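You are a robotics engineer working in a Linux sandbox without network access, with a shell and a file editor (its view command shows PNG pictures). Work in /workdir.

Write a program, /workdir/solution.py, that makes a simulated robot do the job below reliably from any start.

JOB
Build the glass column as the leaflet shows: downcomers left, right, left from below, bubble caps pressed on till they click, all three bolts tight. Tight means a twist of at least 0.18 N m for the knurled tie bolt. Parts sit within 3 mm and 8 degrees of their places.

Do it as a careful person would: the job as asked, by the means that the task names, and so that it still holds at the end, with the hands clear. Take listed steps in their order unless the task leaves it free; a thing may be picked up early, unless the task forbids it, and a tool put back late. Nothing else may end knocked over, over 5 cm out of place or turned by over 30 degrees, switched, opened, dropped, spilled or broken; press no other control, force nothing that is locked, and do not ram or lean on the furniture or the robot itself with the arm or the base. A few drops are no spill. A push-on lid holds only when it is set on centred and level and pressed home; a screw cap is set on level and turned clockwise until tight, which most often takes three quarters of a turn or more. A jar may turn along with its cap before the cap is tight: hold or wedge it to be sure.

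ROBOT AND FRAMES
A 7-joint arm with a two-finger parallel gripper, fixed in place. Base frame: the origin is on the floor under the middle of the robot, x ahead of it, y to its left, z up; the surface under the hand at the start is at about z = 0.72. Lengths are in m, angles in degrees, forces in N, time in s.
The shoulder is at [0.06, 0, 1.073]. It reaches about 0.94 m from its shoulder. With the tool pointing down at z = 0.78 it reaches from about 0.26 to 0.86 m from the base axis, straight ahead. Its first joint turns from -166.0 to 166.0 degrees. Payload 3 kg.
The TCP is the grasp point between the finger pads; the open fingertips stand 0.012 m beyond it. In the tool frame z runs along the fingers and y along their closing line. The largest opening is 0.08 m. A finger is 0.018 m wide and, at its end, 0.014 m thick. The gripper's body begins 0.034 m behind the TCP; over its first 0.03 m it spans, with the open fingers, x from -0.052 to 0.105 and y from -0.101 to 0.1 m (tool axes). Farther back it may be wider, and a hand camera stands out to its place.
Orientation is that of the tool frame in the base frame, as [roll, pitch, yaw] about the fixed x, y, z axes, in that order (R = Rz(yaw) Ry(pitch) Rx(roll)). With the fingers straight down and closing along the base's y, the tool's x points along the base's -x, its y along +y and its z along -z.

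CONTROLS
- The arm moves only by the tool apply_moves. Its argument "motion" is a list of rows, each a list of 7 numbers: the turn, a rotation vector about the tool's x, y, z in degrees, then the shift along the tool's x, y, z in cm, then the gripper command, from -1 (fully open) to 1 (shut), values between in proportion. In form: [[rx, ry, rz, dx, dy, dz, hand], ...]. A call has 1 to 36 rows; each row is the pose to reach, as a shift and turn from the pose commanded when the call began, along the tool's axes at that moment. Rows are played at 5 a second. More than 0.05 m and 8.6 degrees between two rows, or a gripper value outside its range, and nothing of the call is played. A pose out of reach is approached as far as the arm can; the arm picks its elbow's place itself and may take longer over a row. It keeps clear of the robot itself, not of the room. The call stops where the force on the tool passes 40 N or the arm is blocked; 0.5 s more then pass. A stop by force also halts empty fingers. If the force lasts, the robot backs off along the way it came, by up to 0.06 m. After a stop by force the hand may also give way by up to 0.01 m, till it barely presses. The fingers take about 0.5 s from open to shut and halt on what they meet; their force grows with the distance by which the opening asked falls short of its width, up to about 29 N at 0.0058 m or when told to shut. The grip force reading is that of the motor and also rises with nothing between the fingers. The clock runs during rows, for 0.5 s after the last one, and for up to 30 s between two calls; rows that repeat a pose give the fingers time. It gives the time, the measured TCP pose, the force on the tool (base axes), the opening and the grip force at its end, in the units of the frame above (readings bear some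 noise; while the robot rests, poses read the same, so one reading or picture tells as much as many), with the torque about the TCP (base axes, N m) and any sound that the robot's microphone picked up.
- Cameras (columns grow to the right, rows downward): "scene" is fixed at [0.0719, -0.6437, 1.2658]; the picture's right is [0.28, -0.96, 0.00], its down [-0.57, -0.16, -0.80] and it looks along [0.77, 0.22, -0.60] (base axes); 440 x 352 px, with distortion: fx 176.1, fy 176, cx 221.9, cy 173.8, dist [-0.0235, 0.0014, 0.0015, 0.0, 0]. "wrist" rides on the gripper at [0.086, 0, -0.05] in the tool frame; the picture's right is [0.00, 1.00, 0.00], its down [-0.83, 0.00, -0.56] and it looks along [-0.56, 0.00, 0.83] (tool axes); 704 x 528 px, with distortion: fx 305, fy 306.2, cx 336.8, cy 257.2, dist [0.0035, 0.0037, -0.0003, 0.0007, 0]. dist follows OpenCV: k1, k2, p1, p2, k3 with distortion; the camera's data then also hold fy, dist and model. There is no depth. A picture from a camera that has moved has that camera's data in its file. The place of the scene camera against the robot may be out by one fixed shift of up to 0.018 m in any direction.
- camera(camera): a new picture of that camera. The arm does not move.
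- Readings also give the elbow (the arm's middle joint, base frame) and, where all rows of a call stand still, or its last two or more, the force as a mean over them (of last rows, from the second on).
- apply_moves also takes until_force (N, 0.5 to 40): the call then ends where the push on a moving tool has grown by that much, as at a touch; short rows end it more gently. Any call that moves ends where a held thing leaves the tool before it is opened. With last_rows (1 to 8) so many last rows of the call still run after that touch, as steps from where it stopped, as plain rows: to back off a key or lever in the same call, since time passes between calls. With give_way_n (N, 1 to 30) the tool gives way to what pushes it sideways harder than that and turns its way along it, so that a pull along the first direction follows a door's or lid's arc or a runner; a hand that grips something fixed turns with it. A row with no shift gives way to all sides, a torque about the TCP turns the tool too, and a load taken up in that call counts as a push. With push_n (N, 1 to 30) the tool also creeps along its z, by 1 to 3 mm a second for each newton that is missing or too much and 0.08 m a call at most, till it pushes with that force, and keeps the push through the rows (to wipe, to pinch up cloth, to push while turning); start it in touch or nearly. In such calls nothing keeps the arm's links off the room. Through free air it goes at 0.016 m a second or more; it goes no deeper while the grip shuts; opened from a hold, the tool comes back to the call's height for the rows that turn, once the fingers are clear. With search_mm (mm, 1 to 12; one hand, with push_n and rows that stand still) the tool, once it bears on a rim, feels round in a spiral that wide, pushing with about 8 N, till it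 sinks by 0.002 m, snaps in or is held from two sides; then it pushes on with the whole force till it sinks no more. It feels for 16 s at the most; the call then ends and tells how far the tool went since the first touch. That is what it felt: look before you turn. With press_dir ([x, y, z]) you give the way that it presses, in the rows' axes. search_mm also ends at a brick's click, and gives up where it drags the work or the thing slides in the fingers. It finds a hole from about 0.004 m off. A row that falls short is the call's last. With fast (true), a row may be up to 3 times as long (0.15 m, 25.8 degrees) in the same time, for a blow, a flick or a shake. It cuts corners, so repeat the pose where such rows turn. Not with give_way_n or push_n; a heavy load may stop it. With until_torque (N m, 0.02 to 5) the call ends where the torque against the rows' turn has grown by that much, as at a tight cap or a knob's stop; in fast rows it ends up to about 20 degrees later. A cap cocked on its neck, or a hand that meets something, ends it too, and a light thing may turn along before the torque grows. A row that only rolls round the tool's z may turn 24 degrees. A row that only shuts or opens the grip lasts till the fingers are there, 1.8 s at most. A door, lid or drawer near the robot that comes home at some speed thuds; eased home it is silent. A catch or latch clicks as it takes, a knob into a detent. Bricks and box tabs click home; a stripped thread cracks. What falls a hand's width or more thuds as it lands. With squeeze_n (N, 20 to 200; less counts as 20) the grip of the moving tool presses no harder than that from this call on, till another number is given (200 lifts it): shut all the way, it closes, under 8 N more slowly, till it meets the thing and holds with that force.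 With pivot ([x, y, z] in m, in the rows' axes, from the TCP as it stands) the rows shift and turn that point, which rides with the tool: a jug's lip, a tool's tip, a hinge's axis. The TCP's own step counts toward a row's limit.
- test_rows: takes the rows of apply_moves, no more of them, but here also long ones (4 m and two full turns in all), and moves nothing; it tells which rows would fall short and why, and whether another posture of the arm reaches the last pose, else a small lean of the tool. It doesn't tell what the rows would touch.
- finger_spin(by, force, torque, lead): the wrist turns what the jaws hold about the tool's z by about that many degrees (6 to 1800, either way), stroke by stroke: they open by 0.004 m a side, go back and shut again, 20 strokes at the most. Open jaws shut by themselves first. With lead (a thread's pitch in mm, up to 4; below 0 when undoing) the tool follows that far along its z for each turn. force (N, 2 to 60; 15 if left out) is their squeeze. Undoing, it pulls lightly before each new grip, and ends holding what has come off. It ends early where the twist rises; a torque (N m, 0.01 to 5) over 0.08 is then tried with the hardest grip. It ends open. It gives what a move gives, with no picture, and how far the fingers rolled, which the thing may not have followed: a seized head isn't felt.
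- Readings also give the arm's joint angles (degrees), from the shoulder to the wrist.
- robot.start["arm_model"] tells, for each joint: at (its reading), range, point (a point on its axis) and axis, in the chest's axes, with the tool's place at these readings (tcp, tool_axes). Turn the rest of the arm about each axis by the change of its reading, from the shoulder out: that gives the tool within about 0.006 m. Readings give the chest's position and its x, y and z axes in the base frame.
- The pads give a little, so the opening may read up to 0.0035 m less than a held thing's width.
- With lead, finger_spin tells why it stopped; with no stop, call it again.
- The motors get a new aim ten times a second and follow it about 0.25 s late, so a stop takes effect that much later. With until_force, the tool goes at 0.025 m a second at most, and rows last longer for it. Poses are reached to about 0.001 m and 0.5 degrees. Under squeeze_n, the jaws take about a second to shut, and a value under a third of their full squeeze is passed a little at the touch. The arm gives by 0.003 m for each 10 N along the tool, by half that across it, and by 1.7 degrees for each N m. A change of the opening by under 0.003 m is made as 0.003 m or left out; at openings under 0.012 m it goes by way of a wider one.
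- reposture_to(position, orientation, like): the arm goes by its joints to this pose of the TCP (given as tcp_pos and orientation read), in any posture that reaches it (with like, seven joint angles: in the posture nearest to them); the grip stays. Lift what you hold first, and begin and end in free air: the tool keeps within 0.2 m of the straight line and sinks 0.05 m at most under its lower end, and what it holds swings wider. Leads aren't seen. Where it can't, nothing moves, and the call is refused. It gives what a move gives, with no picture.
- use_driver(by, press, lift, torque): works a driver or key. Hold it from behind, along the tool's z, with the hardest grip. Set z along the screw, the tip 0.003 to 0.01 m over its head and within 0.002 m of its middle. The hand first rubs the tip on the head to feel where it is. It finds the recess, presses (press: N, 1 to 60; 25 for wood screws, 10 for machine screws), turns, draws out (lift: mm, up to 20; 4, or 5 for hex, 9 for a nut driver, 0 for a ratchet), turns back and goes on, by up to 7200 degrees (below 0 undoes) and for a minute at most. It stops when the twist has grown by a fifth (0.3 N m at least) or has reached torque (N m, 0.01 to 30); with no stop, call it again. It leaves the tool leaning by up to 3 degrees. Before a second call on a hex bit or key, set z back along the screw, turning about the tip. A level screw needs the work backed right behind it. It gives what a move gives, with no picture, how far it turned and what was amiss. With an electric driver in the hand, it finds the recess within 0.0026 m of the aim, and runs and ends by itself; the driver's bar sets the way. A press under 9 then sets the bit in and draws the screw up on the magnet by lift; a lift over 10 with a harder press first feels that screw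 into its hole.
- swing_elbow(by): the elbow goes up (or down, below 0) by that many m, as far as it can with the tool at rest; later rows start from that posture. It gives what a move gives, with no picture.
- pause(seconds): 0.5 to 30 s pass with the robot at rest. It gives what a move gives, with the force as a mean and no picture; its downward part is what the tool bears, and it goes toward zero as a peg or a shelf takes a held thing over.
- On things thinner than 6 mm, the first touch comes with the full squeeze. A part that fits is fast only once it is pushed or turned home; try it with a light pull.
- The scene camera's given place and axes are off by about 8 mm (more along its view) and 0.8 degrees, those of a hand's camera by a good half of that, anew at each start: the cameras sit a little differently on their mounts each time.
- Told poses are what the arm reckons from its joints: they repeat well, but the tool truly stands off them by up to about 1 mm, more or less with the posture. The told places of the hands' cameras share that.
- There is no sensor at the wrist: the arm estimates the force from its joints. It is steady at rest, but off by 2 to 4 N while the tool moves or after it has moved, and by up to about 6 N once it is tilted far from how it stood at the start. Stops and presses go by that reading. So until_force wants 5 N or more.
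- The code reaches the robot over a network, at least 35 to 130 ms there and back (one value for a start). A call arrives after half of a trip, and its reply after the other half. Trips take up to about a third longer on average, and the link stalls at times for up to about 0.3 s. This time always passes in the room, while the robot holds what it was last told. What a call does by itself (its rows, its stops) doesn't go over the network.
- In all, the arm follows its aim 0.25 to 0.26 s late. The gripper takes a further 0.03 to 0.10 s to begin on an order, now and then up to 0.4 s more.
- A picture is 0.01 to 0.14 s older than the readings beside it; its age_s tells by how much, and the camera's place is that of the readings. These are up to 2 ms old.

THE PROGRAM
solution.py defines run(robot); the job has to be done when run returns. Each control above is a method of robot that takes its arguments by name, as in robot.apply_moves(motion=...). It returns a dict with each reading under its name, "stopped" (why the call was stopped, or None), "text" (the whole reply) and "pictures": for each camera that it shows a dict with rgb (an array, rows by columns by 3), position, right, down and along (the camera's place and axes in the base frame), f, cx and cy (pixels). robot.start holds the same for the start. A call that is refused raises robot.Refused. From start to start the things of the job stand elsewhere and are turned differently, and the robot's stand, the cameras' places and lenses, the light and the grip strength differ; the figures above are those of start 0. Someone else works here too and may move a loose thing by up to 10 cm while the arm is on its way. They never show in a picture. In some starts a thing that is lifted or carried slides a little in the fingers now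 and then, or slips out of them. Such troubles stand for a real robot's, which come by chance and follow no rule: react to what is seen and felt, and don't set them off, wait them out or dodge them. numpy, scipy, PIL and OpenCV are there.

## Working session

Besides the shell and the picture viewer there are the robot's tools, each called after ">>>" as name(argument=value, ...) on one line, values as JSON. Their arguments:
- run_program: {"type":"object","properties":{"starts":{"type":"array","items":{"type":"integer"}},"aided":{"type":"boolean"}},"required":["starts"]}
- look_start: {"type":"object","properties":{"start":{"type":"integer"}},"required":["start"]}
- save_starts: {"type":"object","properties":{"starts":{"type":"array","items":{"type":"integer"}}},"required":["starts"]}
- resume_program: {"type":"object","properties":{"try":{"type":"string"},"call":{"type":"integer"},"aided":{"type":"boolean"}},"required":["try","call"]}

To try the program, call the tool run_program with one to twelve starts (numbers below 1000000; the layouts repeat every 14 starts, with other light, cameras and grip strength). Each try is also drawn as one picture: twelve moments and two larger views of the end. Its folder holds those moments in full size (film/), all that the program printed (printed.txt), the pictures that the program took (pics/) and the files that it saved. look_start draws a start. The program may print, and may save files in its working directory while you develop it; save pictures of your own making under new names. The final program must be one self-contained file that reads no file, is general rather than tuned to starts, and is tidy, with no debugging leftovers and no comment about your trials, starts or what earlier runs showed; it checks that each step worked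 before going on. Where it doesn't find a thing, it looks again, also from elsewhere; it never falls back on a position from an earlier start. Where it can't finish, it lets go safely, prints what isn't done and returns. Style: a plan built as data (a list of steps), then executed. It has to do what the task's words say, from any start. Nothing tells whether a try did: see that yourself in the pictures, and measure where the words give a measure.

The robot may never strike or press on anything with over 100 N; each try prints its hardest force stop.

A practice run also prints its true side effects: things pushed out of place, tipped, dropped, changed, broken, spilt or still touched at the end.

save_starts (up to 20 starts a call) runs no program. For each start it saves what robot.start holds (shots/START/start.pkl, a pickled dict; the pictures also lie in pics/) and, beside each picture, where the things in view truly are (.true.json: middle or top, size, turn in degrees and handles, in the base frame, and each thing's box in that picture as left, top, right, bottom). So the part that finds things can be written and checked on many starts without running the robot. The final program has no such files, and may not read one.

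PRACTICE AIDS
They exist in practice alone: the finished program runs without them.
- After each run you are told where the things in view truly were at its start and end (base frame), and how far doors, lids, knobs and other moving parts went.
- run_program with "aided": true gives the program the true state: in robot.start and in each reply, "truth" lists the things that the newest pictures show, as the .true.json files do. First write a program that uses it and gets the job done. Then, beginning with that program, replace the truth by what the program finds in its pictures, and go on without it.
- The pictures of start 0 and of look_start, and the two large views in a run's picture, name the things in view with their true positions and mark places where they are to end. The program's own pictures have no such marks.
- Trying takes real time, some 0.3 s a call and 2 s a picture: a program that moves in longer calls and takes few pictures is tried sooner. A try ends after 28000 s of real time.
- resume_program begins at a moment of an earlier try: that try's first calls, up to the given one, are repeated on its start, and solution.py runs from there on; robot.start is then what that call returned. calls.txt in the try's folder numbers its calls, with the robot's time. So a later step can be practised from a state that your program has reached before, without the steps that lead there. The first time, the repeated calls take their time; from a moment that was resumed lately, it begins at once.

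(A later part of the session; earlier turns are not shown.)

>>> run_program(starts=[222,225,226,227,228,229,230,231,232,233,234,237], aided=false)

```text
start 222: the program ran to its end; ended at 1129 s after 737 calls; force stops 0; side effects: none; picture: runs/045_start222/film.png
truly, at the start (base frame, m): sight glass middle [0.765, 0.475, 0.749], turned -90.0 degrees; bubble plate middle [0.77, 0.28, 0.75], turned 90.0 degrees; brass downcomer middle [0.595, -0.04, 0.75], turned -90.0 degrees; sight glass middle [0.765, 0.38, 0.749], turned -90.0 degrees; bubble plate middle [0.68, 0.28, 0.75], turned -90.0 degrees; brass downcomer middle [0.595, -0.095, 0.75], turned -90.0 degrees; sight glass middle [0.68, 0.458, 0.749], turned -1.0 degrees; bubble plate middle [0.59, 0.28, 0.75], turned 90.0 degrees; brass downcomer middle [0.595, -0.15, 0.75], turned -90.0 degrees; sight glass middle [0.665, 0.38, 0.749], turned -90.0 degrees; three-lobed head flange middle [0.648, -0.235, 0.757], turned -90.0 degrees; dial thermometer middle [0.528, -0.127, 0.751], turned -59.0 degrees; bubble cap middle [0.623, -0.006, 0.741], turned 30.0 degrees; bubble cap middle [0.655, -0.095, 0.741], turned -90.0 degrees; bubble cap middle [0.672, -0.149, 0.741], turned -35.0 degrees; knurled tie bolt middle [0.77, -0.05, 0.821], turned -90.0 degrees
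truly, at the end (base frame, m): sight glass middle [0.641, 0.11, 0.806], turned -75.0 degrees; bubble plate middle [0.641, 0.11, 0.792], turned 89.0 degrees; sight glass middle [0.641, 0.11, 0.843], turned -62.0 degrees; bubble plate middle [0.642, 0.11, 0.829], turned -90.0 degrees; sight glass middle [0.64, 0.11, 0.769], turned -105.0 degrees; three-lobed head flange middle [0.653, 0.11, 0.91], turned -90.0 degrees; dial thermometer middle [0.641, 0.11, 0.927], turned -87.0 degrees; knurled tie bolt middle [0.692, 0.11, 0.828], turned -115.0 degrees; knurled tie bolt middle [0.614, 0.155, 0.828], turned -47.0 degrees; knurled tie bolt middle [0.614, 0.065, 0.828], turned -99.0 degrees; column foot middle [0.645, 0.11, 0.744], turned -90.0 degrees; column kit board middle [0.67, 0.11, 0.748], turned -90.0 degrees
find the foot
find the parts
fit glass 1
fit plate 1
fit downcomer 1
fit cap 1
fit glass 2
fit plate 2
fit downcomer 2
fit cap 2
fit glass 3
fit plate 3
fit downcomer 3
fit cap 3
fit glass 4
fit flange
fit bolt 1
fit bolt 2
fit bolt 3
screw bolt 1 in
screw bolt 2 in
screw bolt 3 in
tighten the bolts
fit the thermometer
the column is built

start 225: the program ran to its end; ended at 1189 s after 771 calls; force stops 0; side effects: none; picture: runs/045_start225/film.png
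truly, at the start (base frame, m): sight glass middle [0.769, 0.495, 0.749], turned 77.0 degrees; bubble plate middle [0.77, 0.28, 0.75], turned 90.0 degrees; brass downcomer middle [0.595, -0.04, 0.75], turned -90.0 degrees; sight glass middle [0.765, 0.38, 0.749], turned -90.0 degrees; bubble plate middle [0.68, 0.28, 0.75], turned -90.0 degrees; brass downcomer middle [0.595, -0.095, 0.75], turned -90.0 degrees; sight glass middle [0.654, 0.527, 0.749], turned 134.0 degrees; bubble plate middle [0.59, 0.28, 0.75], turned 90.0 degrees; sight glass middle [0.64, 0.424, 0.749], turned -154.0 degrees; three-lobed head flange middle [0.648, -0.235, 0.757], turned -90.0 degrees; dial thermometer middle [0.812, 0.043, 0.751], turned -88.0 degrees; bubble cap middle [0.749, -0.011, 0.741], turned -17.0 degrees; bubble cap middle [0.64, -0.094, 0.741], turned -168.0 degrees; bubble cap middle [0.738, -0.177, 0.741], turned -37.0 degrees; knurled tie bolt middle [0.77, -0.05, 0.821], turned -90.0 degrees; knurled tie bolt middle [0.77, -0.135, 0.821], turned -90.0 degrees
truly, at the end (base frame, m): sight glass middle [0.641, 0.11, 0.843], turned 121.0 degrees; bubble plate middle [0.641, 0.11, 0.865], turned 90.0 degrees; sight glass middle [0.641, 0.11, 0.769], turned -106.0 degrees; bubble plate middle [0.641, 0.11, 0.792], turned 89.0 degrees; sight glass middle [0.641, 0.11, 0.879], turned 163.0 degrees; bubble plate middle [0.641, 0.11, 0.829], turned -91.0 degrees; sight glass middle [0.641, 0.11, 0.806], turned -169.0 degrees; three-lobed head flange middle [0.653, 0.11, 0.909], turned -91.0 degrees; dial thermometer middle [0.64, 0.11, 0.926], turned -88.0 degrees; knurled tie bolt middle [0.692, 0.11, 0.828], turned 159.0 degrees; knurled tie bolt middle [0.614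, 0.155, 0.828], turned -136.0 degrees; knurled tie bolt middle [0.614, 0.065, 0.828], turned -173.0 degrees; column foot middle [0.645, 0.11, 0.744], turned -90.0 degrees; column kit board middle [0.67, 0.11, 0.748], turned -90.0 degrees
find the foot
find the parts
fit glass 1
fit plate 1
fit downcomer 1
fit cap 1
fit glass 2
fit plate 2
fit downcomer 2
fit cap 2
fit glass 3
fit plate 3
  stopped in row 11: the held thing left the tool
fit downcomer 3
fit cap 3
fit glass 4
fit flange
fit bolt 1
fit bolt 2
fit bolt 3
screw bolt 1 in
screw bolt 2 in
screw bolt 3 in
tighten the bolts
fit the thermometer
the column is built

start 226: the program ran to its end; ended at 1145 s after 730 calls; force stops 0; side effects: none; picture: runs/045_start226/film.png
truly, at the start (base frame, m): sight glass middle [0.904, -0.207, 0.749], turned -37.0 degrees; bubble plate middle [0.742, -0.347, 0.75], turned 45.0 degrees; brass downcomer middle [0.392, -0.449, 0.75], turned -135.0 degrees; sight glass middle [0.825, -0.284, 0.749], turned -114.0 degrees; bubble plate middle [0.679, -0.283, 0.75], turned -135.0 degrees; brass downcomer middle [0.353, -0.488, 0.75], turned -135.0 degrees; sight glass middle [0.785, -0.092, 0.749], turned -75.0 degrees; bubble plate middle [0.615, -0.219, 0.75], turned 45.0 degrees; brass downcomer middle [0.315, -0.527, 0.75], turned -135.0 degrees; sight glass middle [0.739, -0.202, 0.749], turned -135.0 degrees; three-lobed head flange middle [0.292, -0.624, 0.757], turned -135.0 degrees; dial thermometer middle [0.676, -0.159, 0.751], turned -51.0 degrees; bubble cap middle [0.435, -0.492, 0.741], turned -135.0 degrees; bubble cap middle [0.396, -0.53, 0.741], turned -135.0 degrees; bubble cap middle [0.357, -0.569, 0.741], turned -135.0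 degrees; knurled tie bolt middle [0.509, -0.58, 0.821], turned -135.0 degrees
truly, at the end (base frame, m): sight glass middle [0.53, -0.375, 0.806], turned -70.0 degrees; bubble plate middle [0.53, -0.376, 0.792], turned 45.0 degrees; sight glass middle [0.529, -0.375, 0.843], turned -106.0 degrees; sight glass middle [0.53, -0.375, 0.769], turned -150.0 degrees; three-lobed head flange middle [0.539, -0.384, 0.91], turned -136.0 degrees; dial thermometer middle [0.53, -0.375, 0.927], turned -130.0 degrees; knurled tie bolt middle [0.566, -0.412, 0.828], turned -175.0 degrees; knurled tie bolt middle [0.543, -0.325, 0.828], turned -74.0 degrees; knurled tie bolt middle [0.479, -0.388, 0.828], turned -135.0 degrees; column foot middle [0.533, -0.378, 0.744], turned -135.0 degrees; column kit board middle [0.551, -0.396, 0.748], turned -135.0 degrees
find the foot
find the parts
fit glass 1
fit plate 1
fit downcomer 1
fit cap 1
fit glass 2
fit plate 2
fit downcomer 2
fit cap 2
fit glass 3
fit plate 3
fit downcomer 3
fit cap 3
fit glass 4
fit flange
fit bolt 1
fit bolt 2
fit bolt 3
screw bolt 1 in
screw bolt 2 in
screw bolt 3 in
tighten the bolts
fit the thermometer
the column is built

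start 227: the program ran to its end; ended at 1169 s after 748 calls; force stops 0; side effects: none; picture: runs/045_start227/film.png
truly, at the start (base frame, m): sight glass middle [0.79, 0.495, 0.749], turned 127.0 degrees; bubble plate middle [0.77, 0.28, 0.75], turned 90.0 degrees; brass downcomer middle [0.595, -0.04, 0.75], turned -90.0 degrees; sight glass middle [0.765, 0.38, 0.749], turned -90.0 degrees; bubble plate middle [0.68, 0.28, 0.75], turned -90.0 degrees; brass downcomer middle [0.599, -0.081, 0.75], turned 13.0 degrees; sight glass middle [0.674, 0.518, 0.749], turned 71.0 degrees; bubble plate middle [0.59, 0.28, 0.75], turned 90.0 degrees; brass downcomer middle [0.595, -0.15, 0.75], turned -90.0 degrees; sight glass middle [0.624, 0.407, 0.749], turned 131.0 degrees; three-lobed head flange middle [0.648, -0.235, 0.757], turned -90.0 degrees; dial thermometer middle [0.709, -0.115, 0.751], turned -138.0 degrees; bubble cap middle [0.629, -0.033, 0.741], turned 24.0 degrees; bubble cap middle [0.655, -0.095, 0.741], turned -90.0 degrees; bubble cap middle [0.655, -0.15, 0.741], turned -90.0 degrees; knurled tie bolt middle [0.77, -0.05, 0.821], turned -90.0 degrees
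truly, at the end (base frame, m): sight glass middle [0.64, 0.109, 0.88], turned 7.0 degrees; bubble plate middle [0.64, 0.109, 0.866], turned 89.0 degrees; sight glass middle [0.641, 0.11, 0.806], turned -92.0 degrees; bubble plate middle [0.64, 0.11, 0.792], turned 89.0 degrees; sight glass middle [0.64, 0.109, 0.843], turned 99.0 degrees; bubble plate middle [0.641, 0.109, 0.829], turned -93.0 degrees; sight glass middle [0.64, 0.11, 0.769], turned 116.0 degrees; three-lobed head flange middle [0.653, 0.109, 0.91], turned -90.0 degrees; dial thermometer middle [0.64, 0.109, 0.927], turned -87.0 degrees; knurled tie bolt middle [0.692, 0.109, 0.828], turned -128.0 degrees; knurled tie bolt middle [0.614, 0.155, 0.828], turned -61.0 degrees; knurled tie bolt middle [0.614, 0.065, 0.828], turned -100.0 degrees; column foot middle [0.645, 0.11, 0.744], turned -90.0 degrees; column kit board middle [0.67, 0.11, 0.748], turned -90.0 degrees; column leaflet middle [0.945, 0.39, 0.853], turned -90.0 degrees
find the foot
find the parts
fit glass 1
fit plate 1
fit downcomer 1
fit cap 1
fit glass 2
  the glass is no longer where it was
fit glass 2
fit plate 2
fit downcomer 2
fit cap 2
fit glass 3
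fit plate 3
fit downcomer 3
fit cap 3
fit glass 4
fit flange
fit bolt 1
fit bolt 2
fit bolt 3
screw bolt 1 in
screw bolt 2 in
screw bolt 3 in
tighten the bolts
fit the thermometer
the column is built

start 228: the program ran to its end; ended at 1228 s after 783 calls; force stops 0; side effects: none; picture: runs/045_start228/film.png
truly, at the start (base frame, m): sight glass middle [0.742, 0.518, 0.749], turned -44.0 degrees; bubble plate middle [0.77, 0.28, 0.75], turned 90.0 degrees; brass downcomer middle [0.613, 0.0, 0.748], turned 178.0 degrees; sight glass middle [0.765, 0.38, 0.749], turned -90.0 degrees; bubble plate middle [0.68, 0.28, 0.75], turned -90.0 degrees; brass downcomer middle [0.595, -0.095, 0.75], turned -90.0 degrees; sight glass middle [0.639, 0.478, 0.749], turned 125.0 degrees; bubble plate middle [0.59, 0.28, 0.75], turned 90.0 degrees; brass downcomer middle [0.595, -0.15, 0.75], turned -90.0 degrees; sight glass middle [0.685, 0.384, 0.749], turned 83.0 degrees; three-lobed head flange middle [0.648, -0.235, 0.757], turned -90.0 degrees; dial thermometer middle [0.53, 0.029, 0.751], turned 16.0 degrees; bubble cap middle [0.707, -0.011, 0.741], turned -80.0 degrees; bubble cap middle [0.655, -0.095, 0.741], turned -90.0 degrees; bubble cap middle [0.655, -0.15, 0.741], turned -90.0 degrees; knurled tie bolt middle [0.77, -0.05, 0.821], turned -90.0 degrees
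truly, at the end (base frame, m): sight glass middle [0.64, 0.111, 0.88], turned -15.0 degrees; bubble plate middle [0.64, 0.111, 0.866], turned 90.0 degrees; sight glass middle [0.64, 0.111, 0.806], turned -75.0 degrees; bubble plate middle [0.64, 0.111, 0.792], turned 90.0 degrees; sight glass middle [0.64, 0.111, 0.843], turned 95.0 degrees; bubble plate middle [0.64, 0.111, 0.829], turned -90.0 degrees; sight glass middle [0.64, 0.11, 0.769], turned 53.0 degrees; three-lobed head flange middle [0.652, 0.111, 0.91], turned -90.0 degrees; dial thermometer middle [0.64, 0.111, 0.927], turned -87.0 degrees; knurled tie bolt middle [0.692, 0.11, 0.828], turned -116.0 degrees; knurled tie bolt middle [0.614, 0.155, 0.828], turned -52.0 degrees; knurled tie bolt middle [0.614, 0.065, 0.828], turned -81.0 degrees; column foot middle [0.645, 0.11, 0.744], turned -90.0 degrees; column kit board middle [0.67, 0.11, 0.748], turned -90.0 degrees
find the foot
find the parts
fit glass 1
fit plate 1
fit downcomer 1
fit cap 1
fit glass 2
fit plate 2
  the plate does not sit as it should
fit plate 2
fit downcomer 2
fit cap 2
fit glass 3
  stopped in row 4: the held thing left the tool
fit glass 3
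fit plate 3
fit downcomer 3
fit cap 3
fit glass 4
fit flange
fit bolt 1
fit bolt 2
fit bolt 3
screw bolt 1 in
screw bolt 2 in
screw bolt 3 in
tighten the bolts
fit the thermometer
the column is built

start 229: the program ran to its end; ended at 1205 s after 780 calls; force stops 0; side effects: none; picture: runs/045_start229/film.png
truly, at the start (base frame, m): sight glass middle [0.796, 0.472, 0.749], turned 0.0 degrees; bubble plate middle [0.77, 0.28, 0.75], turned 90.0 degrees; brass downcomer middle [0.595, -0.04, 0.75], turned -90.0 degrees; sight glass middle [0.765, 0.38, 0.749], turned -90.0 degrees; bubble plate middle [0.68, 0.28, 0.75], turned -90.0 degrees; brass downcomer middle [0.595, -0.095, 0.75], turned -90.0 degrees; sight glass middle [0.682, 0.485, 0.749], turned -55.0 degrees; bubble plate middle [0.59, 0.28, 0.75], turned 90.0 degrees; brass downcomer middle [0.595, -0.15, 0.75], turned -90.0 degrees; sight glass middle [0.611, 0.365, 0.749], turned 73.0 degrees; three-lobed head flange middle [0.648, -0.235, 0.757], turned -90.0 degrees; dial thermometer middle [0.804, 0.059, 0.751], turned -67.0 degrees; bubble cap middle [0.716, -0.008, 0.741], turned 49.0 degrees; bubble cap middle [0.627, -0.092, 0.741], turned -78.0 degrees; bubble cap middle [0.655, -0.15, 0.741], turned -90.0 degrees; knurled tie bolt middle [0.77, -0.05, 0.821], turned -90.0 degrees
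truly, at the end (base frame, m): sight glass middle [0.641, 0.11, 0.806], turned -72.0 degrees; bubble plate middle [0.641, 0.11, 0.792], turned 90.0 degrees; sight glass middle [0.642, 0.11, 0.843], turned -132.0 degrees; bubble plate middle [0.642, 0.109, 0.829], turned -90.0 degrees; sight glass middle [0.641, 0.11, 0.769], turned 57.0 degrees; three-lobed head flange middle [0.654, 0.11, 0.91], turned -90.0 degrees; dial thermometer middle [0.641, 0.109, 0.927], turned -87.0 degrees; knurled tie bolt middle [0.692, 0.11, 0.828], turned -35.0 degrees; knurled tie bolt middle [0.614, 0.155, 0.828], turned -47.0 degrees; knurled tie bolt middle [0.614, 0.065, 0.828], turned -84.0 degrees; column foot middle [0.645, 0.11, 0.744], turned -90.0 degrees; column kit board middle [0.67, 0.11, 0.748], turned -90.0 degrees
find the foot
find the parts
fit glass 1
fit plate 1
fit downcomer 1
fit cap 1
fit glass 2
fit plate 2
fit downcomer 2
fit cap 2
fit glass 3
fit plate 3
fit downcomer 3
fit cap 3
fit glass 4
fit flange
fit bolt 1
  stopped in row 4: the held thing left the tool
fit bolt 1
fit bolt 2
fit bolt 3
screw bolt 1 in
screw bolt 2 in
screw bolt 3 in
tighten the bolts
fit the thermometer
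  the thermometer is no longer where it was
fit the thermometer
the column is built

start 230: the program ran to its end; ended at 1112 s after 731 calls; force stops 0; side effects: none; picture: runs/045_start230/film.png
truly, at the start (base frame, m): sight glass middle [0.806, -0.276, 0.749], turned -135.0 degrees; bubble plate middle [0.672, -0.417, 0.75], turned 45.0 degrees; brass downcomer middle [0.322, -0.52, 0.75], turned -135.0 degrees; sight glass middle [0.748, -0.359, 0.749], turned -137.0 degrees; bubble plate middle [0.608, -0.354, 0.75], turned -135.0 degrees; brass downcomer middle [0.283, -0.559, 0.75], turned -135.0 degrees; sight glass middle [0.733, -0.172, 0.749], turned 176.0 degrees; bubble plate middle [0.544, -0.29, 0.75], turned 45.0 degrees; brass downcomer middle [0.244, -0.598, 0.75], turned -135.0 degrees; sight glass middle [0.642, -0.256, 0.749], turned 108.0 degrees; three-lobed head flange middle [0.221, -0.695, 0.757], turned -135.0 degrees; dial thermometer middle [0.504, -0.609, 0.751], turned 27.0 degrees; bubble cap middle [0.424, -0.585, 0.741], turned 85.0 degrees; bubble cap middle [0.325, -0.601, 0.741], turned -135.0 degrees; bubble cap middle [0.282, -0.622, 0.741], turned -78.0 degrees; knurled tie bolt middle [0.438, -0.651, 0.821], turned -135.0 degrees
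truly, at the end (base frame, m): sight glass middle [0.46, -0.447, 0.843], turned -90.0 degrees; sight glass middle [0.46, -0.447, 0.806], turned 177.0 degrees; bubble plate middle [0.459, -0.447, 0.792], turned 44.0 degrees; bubble plate middle [0.46, -0.447, 0.829], turned -135.0 degrees; sight glass middle [0.459, -0.446, 0.769], turned 93.0 degrees; three-lobed head flange middle [0.469, -0.455, 0.91], turned -135.0 degrees; dial thermometer middle [0.459, -0.447, 0.927], turned -132.0 degrees; knurled tie bolt middle [0.496, -0.483, 0.828], turned 157.0 degrees; knurled tie bolt middle [0.473, -0.396, 0.828], turned -162.0 degrees; knurled tie bolt middle [0.409, -0.459, 0.828], turned -109.0 degrees; column foot middle [0.463, -0.449, 0.744], turned -135.0 degrees; column kit board middle [0.481, -0.467, 0.748], turned -135.0 degrees
find the foot
find the parts
fit glass 1
fit plate 1
fit downcomer 1
fit cap 1
fit glass 2
fit plate 2
fit downcomer 2
fit cap 2
fit glass 3
fit plate 3
fit downcomer 3
fit cap 3
fit glass 4
fit flange
fit bolt 1
fit bolt 2
fit bolt 3
screw bolt 1 in
screw bolt 2 in
screw bolt 3 in
tighten the bolts
fit the thermometer
the column is built

start 231: the program ran to its end; ended at 1132 s after 733 calls; force stops 1, the hardest at 40 N; side effects: none; picture: runs/045_start231/film.png
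truly, at the start (base frame, m): sight glass middle [0.753, 0.518, 0.749], turned 17.0 degrees; bubble plate middle [0.77, 0.28, 0.75], turned 90.0 degrees; brass downcomer middle [0.595, -0.04, 0.75], turned -90.0 degrees; sight glass middle [0.776, 0.373, 0.749], turned 28.0 degrees; bubble plate middle [0.68, 0.28, 0.75], turned -90.0 degrees; brass downcomer middle [0.595, -0.095, 0.75], turned -90.0 degrees; sight glass middle [0.631, 0.49, 0.749], turned -16.0 degrees; bubble plate middle [0.59, 0.28, 0.75], turned 90.0 degrees; brass downcomer middle [0.595, -0.15, 0.75], turned -90.0 degrees; sight glass middle [0.674, 0.386, 0.749], turned -36.0 degrees; three-lobed head flange middle [0.648, -0.235, 0.757], turned -90.0 degrees; dial thermometer middle [0.802, 0.113, 0.752], turned -3.0 degrees; bubble cap middle [0.626, -0.055, 0.741], turned -92.0 degrees; bubble cap middle [0.655, -0.095, 0.741], turned -90.0 degrees; bubble cap middle [0.655, -0.15, 0.741], turned -90.0 degrees; knurled tie bolt middle [0.77, -0.05, 0.821], turned -90.0 degrees
truly, at the end (base frame, m): sight glass middle [0.64, 0.11, 0.88], turned -103.0 degrees; bubble plate middle [0.64, 0.11, 0.866], turned 90.0 degrees; sight glass middle [0.64, 0.109, 0.806], turned 57.0 degrees; bubble plate middle [0.64, 0.11, 0.792], turned 90.0 degrees; sight glass middle [0.64, 0.11, 0.843], turned -90.0 degrees; bubble plate middle [0.64, 0.109, 0.829], turned -89.0 degrees; sight glass middle [0.64, 0.11, 0.769], turned -52.0 degrees; three-lobed head flange middle [0.653, 0.11, 0.91], turned -90.0 degrees; dial thermometer middle [0.64, 0.11, 0.927], turned -88.0 degrees; knurled tie bolt middle [0.692, 0.11, 0.828], turned -129.0 degrees; knurled tie bolt middle [0.614, 0.155, 0.828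], turned -46.0 degrees; knurled tie bolt middle [0.613, 0.065, 0.828], turned -76.0 degrees; column foot middle [0.645, 0.11, 0.744], turned -90.0 degrees; column kit board middle [0.67, 0.11, 0.748], turned -90.0 degrees
find the foot
find the parts
fit glass 1
fit plate 1
fit downcomer 1
fit cap 1
fit glass 2
fit plate 2
fit downcomer 2
fit cap 2
fit glass 3
fit plate 3
fit downcomer 3
fit cap 3
fit glass 4
fit flange
fit bolt 1
fit bolt 2
fit bolt 3
screw bolt 1 in
screw bolt 2 in
screw bolt 3 in
tighten the bolts
fit the thermometer
the column is built

start 232: the program ran to its end; ended at 1170 s after 750 calls; force stops 1, the hardest at 40 N; side effects: none; picture: runs/045_start232/film.png
truly, at the start (base frame, m): sight glass middle [0.806, -0.276, 0.749], turned -135.0 degrees; bubble plate middle [0.672, -0.417, 0.75], turned 45.0 degrees; brass downcomer middle [0.322, -0.52, 0.75], turned -135.0 degrees; sight glass middle [0.739, -0.343, 0.749], turned -135.0 degrees; bubble plate middle [0.608, -0.354, 0.75], turned -135.0 degrees; brass downcomer middle [0.283, -0.559, 0.75], turned -135.0 degrees; sight glass middle [0.73, -0.183, 0.749], turned 35.0 degrees; bubble plate middle [0.544, -0.29, 0.75], turned 45.0 degrees; brass downcomer middle [0.244, -0.598, 0.75], turned -135.0 degrees; sight glass middle [0.637, -0.248, 0.749], turned 7.0 degrees; three-lobed head flange middle [0.221, -0.695, 0.757], turned -135.0 degrees; dial thermometer middle [0.573, -0.512, 0.751], turned 47.0 degrees; bubble cap middle [0.372, -0.547, 0.741], turned -47.0 degrees; bubble cap middle [0.325, -0.601, 0.741], turned -135.0 degrees; bubble cap middle [0.279, -0.615, 0.741], turned 69.0 degrees; knurled tie bolt middle [0.438, -0.651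, 0.821], turned -135.0 degrees
truly, at the end (base frame, m): sight glass middle [0.459, -0.446, 0.806], turned -165.0 degrees; bubble plate middle [0.46, -0.446, 0.792], turned 45.0 degrees; sight glass middle [0.459, -0.445, 0.843], turned -26.0 degrees; bubble plate middle [0.459, -0.446, 0.829], turned -136.0 degrees; sight glass middle [0.46, -0.446, 0.769], turned -9.0 degrees; three-lobed head flange middle [0.469, -0.454, 0.91], turned -136.0 degrees; dial thermometer middle [0.46, -0.446, 0.927], turned -133.0 degrees; knurled tie bolt middle [0.496, -0.483, 0.828], turned -150.0 degrees; knurled tie bolt middle [0.473, -0.396, 0.828], turned -75.0 degrees; knurled tie bolt middle [0.409, -0.459, 0.828], turned -101.0 degrees; column foot middle [0.463, -0.449, 0.744], turned -135.0 degrees; column kit board middle [0.481, -0.467, 0.748], turned -135.0 degrees
find the foot
find the parts
fit glass 1
fit plate 1
fit downcomer 1
fit cap 1
fit glass 2
fit plate 2
fit downcomer 2
fit cap 2
fit glass 3
fit plate 3
fit downcomer 3
fit cap 3
fit glass 4
fit flange
fit bolt 1
fit bolt 2
fit bolt 3
screw bolt 1 in
screw bolt 2 in
screw bolt 3 in
tighten the bolts
fit the thermometer
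the column is built

start 233: the program ran to its end; ended at 1188 s after 745 calls; force stops 0; side effects: none; picture: runs/045_start233/film.png
truly, at the start (base frame, m): sight glass middle [0.872, -0.262, 0.746], turned 35.0 degrees; bubble plate middle [0.672, -0.417, 0.75], turned 45.0 degrees; brass downcomer middle [0.364, -0.501, 0.748], turned 170.0 degrees; sight glass middle [0.739, -0.343, 0.749], turned -135.0 degrees; bubble plate middle [0.608, -0.354, 0.75], turned -135.0 degrees; brass downcomer middle [0.283, -0.559, 0.75], turned -135.0 degrees; sight glass middle [0.752, -0.161, 0.749], turned -76.0 degrees; bubble plate middle [0.544, -0.29, 0.75], turned 45.0 degrees; brass downcomer middle [0.244, -0.598, 0.75], turned -135.0 degrees; sight glass middle [0.668, -0.272, 0.749], turned -135.0 degrees; three-lobed head flange middle [0.221, -0.695, 0.757], turned -135.0 degrees; dial thermometer middle [0.576, -0.576, 0.751], turned 156.0 degrees; bubble cap middle [0.364, -0.562, 0.741], turned -135.0 degrees; bubble cap middle [0.325, -0.601, 0.741], turned -135.0 degrees; bubble cap middle [0.286, -0.64, 0.741], turned -135.0 degrees; knurled tie bolt middle [0.438, -0.651, 0.821], turned -135.0 degrees
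truly, at the end (base frame, m): sight glass middle [0.459, -0.447, 0.806], turned -165.0 degrees; bubble plate middle [0.46, -0.446, 0.792], turned 45.0 degrees; sight glass middle [0.459, -0.447, 0.843], turned -122.0 degrees; bubble plate middle [0.459, -0.446, 0.829], turned -135.0 degrees; sight glass middle [0.459, -0.446, 0.769], turned -150.0 degrees; three-lobed head flange middle [0.468, -0.455, 0.91], turned -136.0 degrees; dial thermometer middle [0.46, -0.446, 0.927], turned -132.0 degrees; knurled tie bolt middle [0.496, -0.483, 0.828], turned -170.0 degrees; knurled tie bolt middle [0.473, -0.396, 0.828], turned -83.0 degrees; knurled tie bolt middle [0.409, -0.459, 0.828], turned -112.0 degrees; column foot middle [0.463, -0.449, 0.744], turned -135.0 degrees; column kit board middle [0.481, -0.467, 0.748], turned -135.0 degrees
find the foot
find the parts
fit glass 1
fit plate 1
fit downcomer 1
fit cap 1
fit glass 2
fit plate 2
fit downcomer 2
fit cap 2
fit glass 3
fit plate 3
fit downcomer 3
fit cap 3
fit glass 4
fit flange
fit bolt 1
fit bolt 2
fit bolt 3
screw bolt 1 in
screw bolt 2 in
screw bolt 3 in
tighten the bolts
fit the thermometer
the column is built

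start 234: the program ran to its end; ended at 1300 s after 797 calls; force stops 0; side effects: none; picture: runs/045_start234/film.png
truly, at the start (base frame, m): sight glass middle [0.789, 0.501, 0.749], turned -177.0 degrees; bubble plate middle [0.77, 0.28, 0.75], turned 90.0 degrees; brass downcomer middle [0.595, -0.04, 0.75], turned -90.0 degrees; sight glass middle [0.765, 0.38, 0.749], turned -90.0 degrees; bubble plate middle [0.68, 0.28, 0.75], turned -90.0 degrees; brass downcomer middle [0.595, -0.095, 0.75], turned -90.0 degrees; sight glass middle [0.619, 0.471, 0.749], turned -109.0 degrees; bubble plate middle [0.59, 0.28, 0.75], turned 90.0 degrees; brass downcomer middle [0.595, -0.15, 0.75], turned -90.0 degrees; sight glass middle [0.647, 0.361, 0.749], turned -105.0 degrees; three-lobed head flange middle [0.648, -0.235, 0.757], turned -90.0 degrees; dial thermometer middle [0.806, 0.164, 0.751], turned -47.0 degrees; bubble cap middle [0.747, -0.007, 0.741], turned -103.0 degrees; bubble cap middle [0.655, -0.095, 0.741], turned -90.0 degrees; bubble cap middle [0.655, -0.15, 0.741], turned -90.0 degrees; knurled tie bolt middle [0.77, -0.05, 0.821], turned -90.0 degrees
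truly, at the end (base frame, m): sight glass middle [0.64, 0.111, 0.88], turned 63.0 degrees; bubble plate middle [0.64, 0.111, 0.866], turned 89.0 degrees; sight glass middle [0.64, 0.111, 0.806], turned -104.0 degrees; bubble plate middle [0.64, 0.111, 0.829], turned -91.0 degrees; sight glass middle [0.64, 0.111, 0.843], turned -143.0 degrees; bubble plate middle [0.64, 0.111, 0.792], turned 88.0 degrees; sight glass middle [0.64, 0.11, 0.769], turned -120.0 degrees; three-lobed head flange middle [0.653, 0.111, 0.91], turned -90.0 degrees; dial thermometer middle [0.64, 0.111, 0.927], turned -87.0 degrees; knurled tie bolt middle [0.692, 0.11, 0.828], turned -137.0 degrees; knurled tie bolt middle [0.614, 0.155, 0.828], turned -44.0 degrees; knurled tie bolt middle [0.614, 0.065, 0.828], turned -99.0 degrees; column foot middle [0.645, 0.11, 0.744], turned -90.0 degrees; column kit board middle [0.67, 0.11, 0.748], turned -90.0 degrees
find the foot
find the parts
fit glass 1
fit plate 1
fit downcomer 1
fit cap 1
fit glass 2
  the glass is no longer where it was
fit glass 2
fit plate 2
fit downcomer 2
fit cap 2
fit glass 3
fit plate 3
  no plate is to be seen
fit plate 3
fit downcomer 3
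fit cap 3
fit glass 4
fit flange
fit bolt 1
fit bolt 2
fit bolt 3
screw bolt 1 in
screw bolt 2 in
screw bolt 3 in
tighten the bolts
fit the thermometer
the column is built

start 237: the program ran to its end; ended at 1269 s after 782 calls; force stops 0; side effects: none; picture: runs/045_start237/film.png
truly, at the start (base frame, m): sight glass middle [0.912, -0.17, 0.749], turned -135.0 degrees; bubble plate middle [0.778, -0.311, 0.75], turned 45.0 degrees; brass downcomer middle [0.428, -0.414, 0.75], turned -135.0 degrees; sight glass middle [0.845, -0.237, 0.749], turned -135.0 degrees; bubble plate middle [0.714, -0.248, 0.75], turned -135.0 degrees; brass downcomer middle [0.389, -0.453, 0.75], turned -135.0 degrees; sight glass middle [0.821, -0.052, 0.749], turned -100.0 degrees; bubble plate middle [0.65, -0.184, 0.75], turned 45.0 degrees; brass downcomer middle [0.35, -0.492, 0.75], turned -135.0 degrees; sight glass middle [0.758, -0.144, 0.749], turned 100.0 degrees; three-lobed head flange middle [0.327, -0.589, 0.757], turned -135.0 degrees; dial thermometer middle [0.6, -0.511, 0.751], turned 44.0 degrees; bubble cap middle [0.471, -0.44, 0.741], turned 33.0 degrees; bubble cap middle [0.431, -0.495, 0.741], turned -135.0 degrees; bubble cap middle [0.392, -0.534, 0.741], turned -135.0 degrees; knurled tie bolt middle [0.544, -0.545, 0.821], turned -135.0 degrees
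truly, at the end (base frame, m): sight glass middle [0.566, -0.339, 0.88], turned 104.0 degrees; bubble plate middle [0.567, -0.339, 0.866], turned 42.0 degrees; sight glass middle [0.567, -0.34, 0.806], turned -106.0 degrees; bubble plate middle [0.567, -0.34, 0.792], turned 44.0 degrees; sight glass middle [0.567, -0.34, 0.843], turned -161.0 degrees; bubble plate middle [0.567, -0.34, 0.829], turned -136.0 degrees; sight glass middle [0.566, -0.34, 0.769], turned 85.0 degrees; three-lobed head flange middle [0.575, -0.348, 0.91], turned -135.0 degrees; dial thermometer middle [0.566, -0.339, 0.927], turned -132.0 degrees; knurled tie bolt middle [0.602, -0.376, 0.828], turned -170.0 degrees; knurled tie bolt middle [0.579, -0.289, 0.828], turned -96.0 degrees; knurled tie bolt middle [0.515, -0.353, 0.828], turned -125.0 degrees; column foot middle [0.569, -0.343, 0.744], turned -135.0 degrees; column kit board middle [0.587, -0.361, 0.748], turned -135.0 degrees
find the foot
find the parts
fit glass 1
fit plate 1
fit downcomer 1
fit cap 1
fit glass 2
fit plate 2
fit downcomer 2
fit cap 2
fit glass 3
fit plate 3
fit downcomer 3
  the downcomer does not sit as it should
fit downcomer 3
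fit cap 3
fit glass 4
fit flange
fit bolt 1
fit bolt 2
fit bolt 3
screw bolt 1 in
screw bolt 2 in
screw bolt 3 in
tighten the bolts
fit the thermometer
the column is built
```

```bash
cd /workdir; head -5 runs/045_start231/calls.txt | cut -c1-250; for s in 231 232; do echo == $s; grep -n -i "force\|stop" runs/045_start$s/calls.txt | cut -c1-220 | head -60; done
```

```text
1 0.1 s camera
2 4.1 s apply_moves
3 5.2 s reposture_to
4 6.5 s apply_moves
5 6.6 s camera
== 231
== 232
```

```bash
cd /workdir; ls src; grep -n "^def \|^class \|    def " solution.py | sed -n 60,200p
```

```text
a_head.py
b_kit.py
c_view.py
d_find.py
e_arm.py
f_plan.py
g_job.py
396:def nearest_edges(view, pixels, normals, cues, reach):
407:def adjust(views, pose_of, spread, reaches=(3, 2, 2), start=None, others=()):
443:def best_shift(views, thing, directions, span, others=()):
462:def best_turn(views, thing, reach, others=()):
466:    def merit(angle):
479:def displaced(thing, frame, pivot, change):
484:def locate(views, thing, spread, span=0, frame=np.eye(3), pivot=None, others=()):
494:def calibrate(views, foot):
496:    def pose_of(values):
512:def steepness(view, points, covers=()):
520:def spots(views, grid, face, count, covers=()):
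535:    def contrast(quarter):
546:def views_of(views, point, count, covers=()):
552:def recognise(views, thing, others=()):
564:def slots(views, cap):
575:def right_way_round(views, cap, others):
586:def plain(shape):
591:def standing_at(views, shape, spot, others=()):
597:def tilted_at(views, board, shape, spot, tilt, others=()):
611:def find(views, board, shape, count, known):
619:    def vacant(point):
623:    def showing(face):
626:    def worth_a_look(places):
629:    def accept(things):
645:def find_foot(view):
663:def attitude(heading, lean=0.0):
668:class Arm:
671:    def __init__(self, robot):
678:    def note(self, reply):
684:    def heard_click(self):
687:    def look(self):
693:    def roll(self, pose):
697:    def wrist(self, pose):
703:    def stretch(self, pose):
707:    def forearm(self, pose):
714:    def bend(self, pose):
719:    def reaches(self, pose):
722:    def lifted(self, pose, height):
727:    def between(self, start, end, step=0.04, turn=8.0):
737:    def play(self, poses, **options):
756:    def go(self, *waypoints, step=0.04):
765:    def feel(self, end, step=0.002, force=TOUCH):
769:    def come_down(self, pose, tip):
777:    def raise_elbow(self):
783:    def square_up(self):
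791:    def grip(self, opening, **options):
795:    def relax(self, pushed_from):
815:def grip_width(thing, pose):
824:def open_for(thing, pose):
829:class Style:
838:def styles_for(thing, goal):
852:class Room:
855:    def __init__(self, arm, board, things):
863:    def gaps(self, pose, opening, held=None, below=0.02):
880:    def clear(self, poses, opening, held=None, margin=0.01):
883:    def route(self, start, end, opening, held=None):
894:    def grasp(self, thing, angle, style):
902:    def cost(self, pose, opening):
913:    def transfer(self, thing, goal):
937:    def second_view(self, first, opening):
946:    def free_places(self, thing):
980:class Seat:
990:class Builder:
991:    def __init__(self, robot):
1000:    def things(self, but=None):
1003:    def missing(self, shape):
1006:    def room(self, but=None):
1009:    def viewpoint(self, frame, place, heading, lean):
1015:    def look_from(self, *viewpoint):
1020:    def find_board(self):
1039:    def follow_foot(self, views):
1047:    def take_stock(self, views):
1055:    def survey(self):
1069:    def at_rest(self, thing):
1083:    def thread(self, lobe):
1087:    def measure(self, views, thing):
1103:    def make_out(self, views, thing):
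1114:    def examine(self, thing, grasp):
1129:    def hover_over(self, thing):
1132:    def look_twice(self):
1139:    def search_on(self, top, shape):
1147:    def review(self, name):
1157:    def travel(self, pose):
1161:    def in_hand(self):
1164:    def holds(self):
1167:    def take(self, thing, grasp):
1182:    def check_hold(self):
1197:    def pose_for(self, goal, like):
1202:    def insert(self, goal, like, depth, slack):
1220:    def true_up(self, goal):
1227:    def press(self, cap):
1246:    def release(self):
1251:    def set_down(self, place, like):
1256:    def way(self, thing, goal):
1270:    def fetch(self, goal):
1289:    def recover(self):
1300:    def goal(self, seat):
1311:    def fit(self, seat):
1350:    def stroke(self, name, angle, pace):
1374:    def knob_height(self, name):
1387:    def run_down(self, name):
1400:    def tighten(self, names):
1412:def make_plan():
1432:def attempt(builder, step, tries=6):
1446:def run(robot):
```

```bash
cd /workdir; sed -n 655,826p solution.py
```

```text
# ---------------------------------------------------------------- the arm

WIDE, SHUT = 0.08, 0.0
TOUCH = 8  # N
UPPER_ARM, FOREARM = 0.3266, 0.3928


def attitude(heading, lean=0.0):
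    """Tool axes with the camera looking along a heading, and the fingers leaning that way from straight down."""
    return yawed(heading) @ rot([0, -lean, 0]) @ np.diag([-1.0, 1.0, -1.0])


class Arm:
    """Moves the tool and keeps track of where it was told to go (aim) and where it is (pose)."""

    def __init__(self, robot):
        self.robot, self.opening, self.heard = robot, WIDE, ""
        self.lens, self.mount = None, np.zeros(6)
        self.note(robot.start)
        self.aim = self.pose
        self.shoulder = np.array(robot.start["chest position"]) + [0.06, 0, 0]

    def note(self, reply):
        self.pose = Pose(np.array(reply["tcp_pos"]), Rotation.from_euler("xyz", reply["orientation"], degrees=True).as_matrix())
        self.force, self.width = np.array(reply["wrist_force"]), reply["width"]
        self.joints, self.heard = reply["joint angles"], self.heard + str(reply.get("heard", ""))
        self.stopped = reply.get("stopped") or next((remark for remark in reply if "out of reach" in remark), None)

    def heard_click(self):
        return "snap" in self.heard or "click" in self.heard

    def look(self):
        picture = self.robot.camera(camera="wrist")["pictures"]["wrist"]
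        if self.lens is None:
            self.lens = self.pose.local(np.array(picture["position"]))
        return View(picture, self.lens, self.mount, self.pose, self.width)

    def roll(self, pose):
        """How far the last joint is from the middle of its range in a pose."""
        return wrap(bearing(pose.axes[:, 1]) - bearing(pose.at - self.shoulder) - 135)

    def wrist(self, pose):
        """The wrist's place in a pose, and its axle, which points to the left."""
        back = pose.point(z=-0.207)
        axle = unit(np.cross(back - self.shoulder, pose.axes[:, 2]))
        return back - 0.088 * np.cross(pose.axes[:, 2], axle), axle

    def stretch(self, pose):
        """The share of the arm's full length that a pose needs."""
        return norm(self.wrist(pose)[0] - self.shoulder) / (UPPER_ARM + FOREARM)

    def forearm(self, pose):
        """The direction in which the forearm leaves the wrist."""
        wrist, axle = self.wrist(pose)
        span = norm(self.shoulder - wrist)
        rise = np.arccos(min((span ** 2 + FOREARM ** 2 - UPPER_ARM ** 2) / (2 * span * FOREARM), 1))
        return rot(axle * (np.degrees(rise) + 12)) @ unit(self.shoulder - wrist)

    def bend(self, pose):
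        """The angle of the wrist's middle joint; below zero, the hand is bent back."""
        forearm, back = self.forearm(pose), -pose.axes[:, 2]
        return np.degrees(np.arctan2(np.cross(forearm, back) @ self.wrist(pose)[1], forearm @ back))

    def reaches(self, pose):
        return 0.36 < self.stretch(pose) < 0.992 and abs(self.roll(pose)) < 150 and self.bend(pose) > -18

    def lifted(self, pose, height):
        """A pose moved up to a height, or as near to it as the arm reaches."""
        rises = np.linspace(height - pose.at[2], 0, 20)
        return pose.raised(next((rise for rise in rises if self.stretch(pose.raised(rise)) < 0.993), 0))

    def between(self, start, end, step=0.04, turn=8.0):
        """Poses along a straight line, changing the tilt evenly and rolling the way that the last joint allows."""
        tilt, last_tilt = (rotvec(turn_onto(-UP, pose.axes[:, 2])) for pose in (start, end))
        plumb = rot(-tilt) @ start.axes
        swing = self.roll(end) - self.roll(start) + wrap(bearing(end.at - self.shoulder) - bearing(start.at - self.shoulder))
        swing += wrap(bearing(rot(-last_tilt) @ end.axes[:, 1]) - bearing(plumb[:, 1]) - swing)
        count = int(max(norm(end.at - start.at) / step, (abs(swing) + norm(last_tilt - tilt)) / turn)) + 1
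        return [Pose(start.at + share * (end.at - start.at), rot(tilt + share * (last_tilt - tilt)) @ yawed(share * swing) @ plumb)
                for share in np.arange(1, count + 1) / count]

    def play(self, poses, **options):
        """Goes through poses, one a row. Tells whether it got to the last."""
        while poses:
            steps = [pose.seen_from(self.aim) for pose in poses[:36]]
            steps = list(takewhile(lambda step: norm(rotvec(step.axes)) < 150, steps))
            rows = [[*rotvec(step.axes), *step.at * 100, 1 - 2 * self.opening / WIDE] for step in steps]
            reply = self.robot.apply_moves(motion=np.array(rows).tolist(), **options)
            self.note(reply)
            start, end, poses = self.aim, poses[len(rows) - 1], poses[len(rows):]
            if self.stopped:
                way = unit(end.at - start.at)
                on_line = Pose(start.at + way * (way @ (self.pose.at - start.at)), start.axes)
                straight = norm(on_line.at - self.pose.at) < 0.002 and norm(rotvec(start.axes.T @ end.axes)) < 0.2
                self.aim = on_line if straight and "line" in self.stopped else self.pose
                return False
            trust = 0.3 if norm(end.at - start.at) > 0.02 and "until_force" not in options else 0.0
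            self.aim = Pose(end.at + trust * (self.pose.at - end.at), end.axes @ rot(trust * rotvec(end.axes.T @ self.pose.axes)))
        return True

    def go(self, *waypoints, step=0.04):
        """Moves through free air."""
        poses = []
        for start, end in zip((self.aim, *waypoints), waypoints):
            if norm(end.at - start.at) > 1e-4 or norm(rotvec(start.axes.T @ end.axes)) > 0.05:
                poses += self.between(start, end, step) + [end]
        if not self.play(poses):
            raise Trouble(self.stopped.split(";")[0])

    def feel(self, end, step=0.002, force=TOUCH):
        """Moves slowly, until it touches something. Tells whether it got there."""
        return self.play(self.between(self.aim, end, step) + [end], until_force=force)

    def come_down(self, pose, tip):
        """Comes down to a pose, and again with a corrected aim while a tip that rides with the tool is off its mark."""
        self.go(pose)
        for _ in range(2):
            if norm(level(self.pose.point(*tip) - pose.point(*tip))) > 0.0006:
                self.aim = self.pose
                self.go(pose.raised(0.008), pose)

    def raise_elbow(self):
        """Swings the elbow back up if it has wandered to one side."""
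        if abs(self.joints[2]) > 30:
            self.note(self.robot.swing_elbow(by=0.3))
            self.aim = self.pose

    def square_up(self):
        """Takes the posture with the elbow over the line from the shoulder to the hand, which points down in free air."""
        if max(abs(self.joints[2]), abs(self.joints[4])) > 10:
            like = [bearing(self.aim.at - self.shoulder), 0, 0, 115, 0, self.bend(self.aim), -45 - self.roll(self.aim)]
            angles = Rotation.from_matrix(self.aim.axes).as_euler("xyz", degrees=True)
            self.note(self.robot.reposture_to(position=self.aim.at.tolist(), orientation=angles.tolist(), like=list(map(float, like))))
            self.aim = self.pose

    def grip(self, opening, **options):
        self.opening = min(opening, WIDE)
        self.play([self.aim] * 2, **options)

    def relax(self, pushed_from):
        """Takes back the push that has built up since the force read pushed_from."""
        if self.force[2] - pushed_from[2] > 3 and self.pose.at[2] - self.aim.at[2] > 0.0007:
            self.play([self.aim.raised(self.pose.at[2] - self.aim.at[2])] * 2)


# ---------------------------------------------------------------- room for the hand

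PAD = 0.007  # from the TCP to where the pads bear on a part
HAND = [[(-0.025, -0.104, -0.105), (0.025, 0.104, -0.031)],   # boxes in the tool frame: body,
        [(-0.035, -0.06, -0.105), (0.035, 0.06, -0.031)],
        [(-0.055, -0.02, -0.083), (-0.03, 0.02, -0.042)],     # bracket,
        [(0.03, -0.019, -0.088), (0.111, 0.019, -0.043)],     # camera,
        [(-0.033, -0.093, -0.153), (0.033, 0.0, -0.105)],     # plug
        [(-0.048, -0.025, -0.28), (0.048, 0.025, -0.105)],    # and wrist
        [(-0.04, -0.046, -0.28), (0.04, 0.046, -0.105)]]
GIRTH = 0.06  # the radius of the forearm and of the housing to the left of the wrist
HEADROOM = 0.045  # over the board, where the small parts stand


def grip_width(thing, pose):
    """How wide a thing is between the fingers: from end to end, across a downcomer's stem, or across its handle."""
    if abs(thing.axes[:, 2] @ pose.axes[:, 1]) > 0.7:
        return thing.shape.height
    if thing.shape is DOWNCOMER and thing.local(pose.point(z=PAD))[2] < 0.01:
        return 2 * DOWNCOMER.drums[0][1] * MM
    return thing.shape.grip[0] * MM


def open_for(thing, pose):
    return min(grip_width(thing, pose) + 0.01, WIDE)
```

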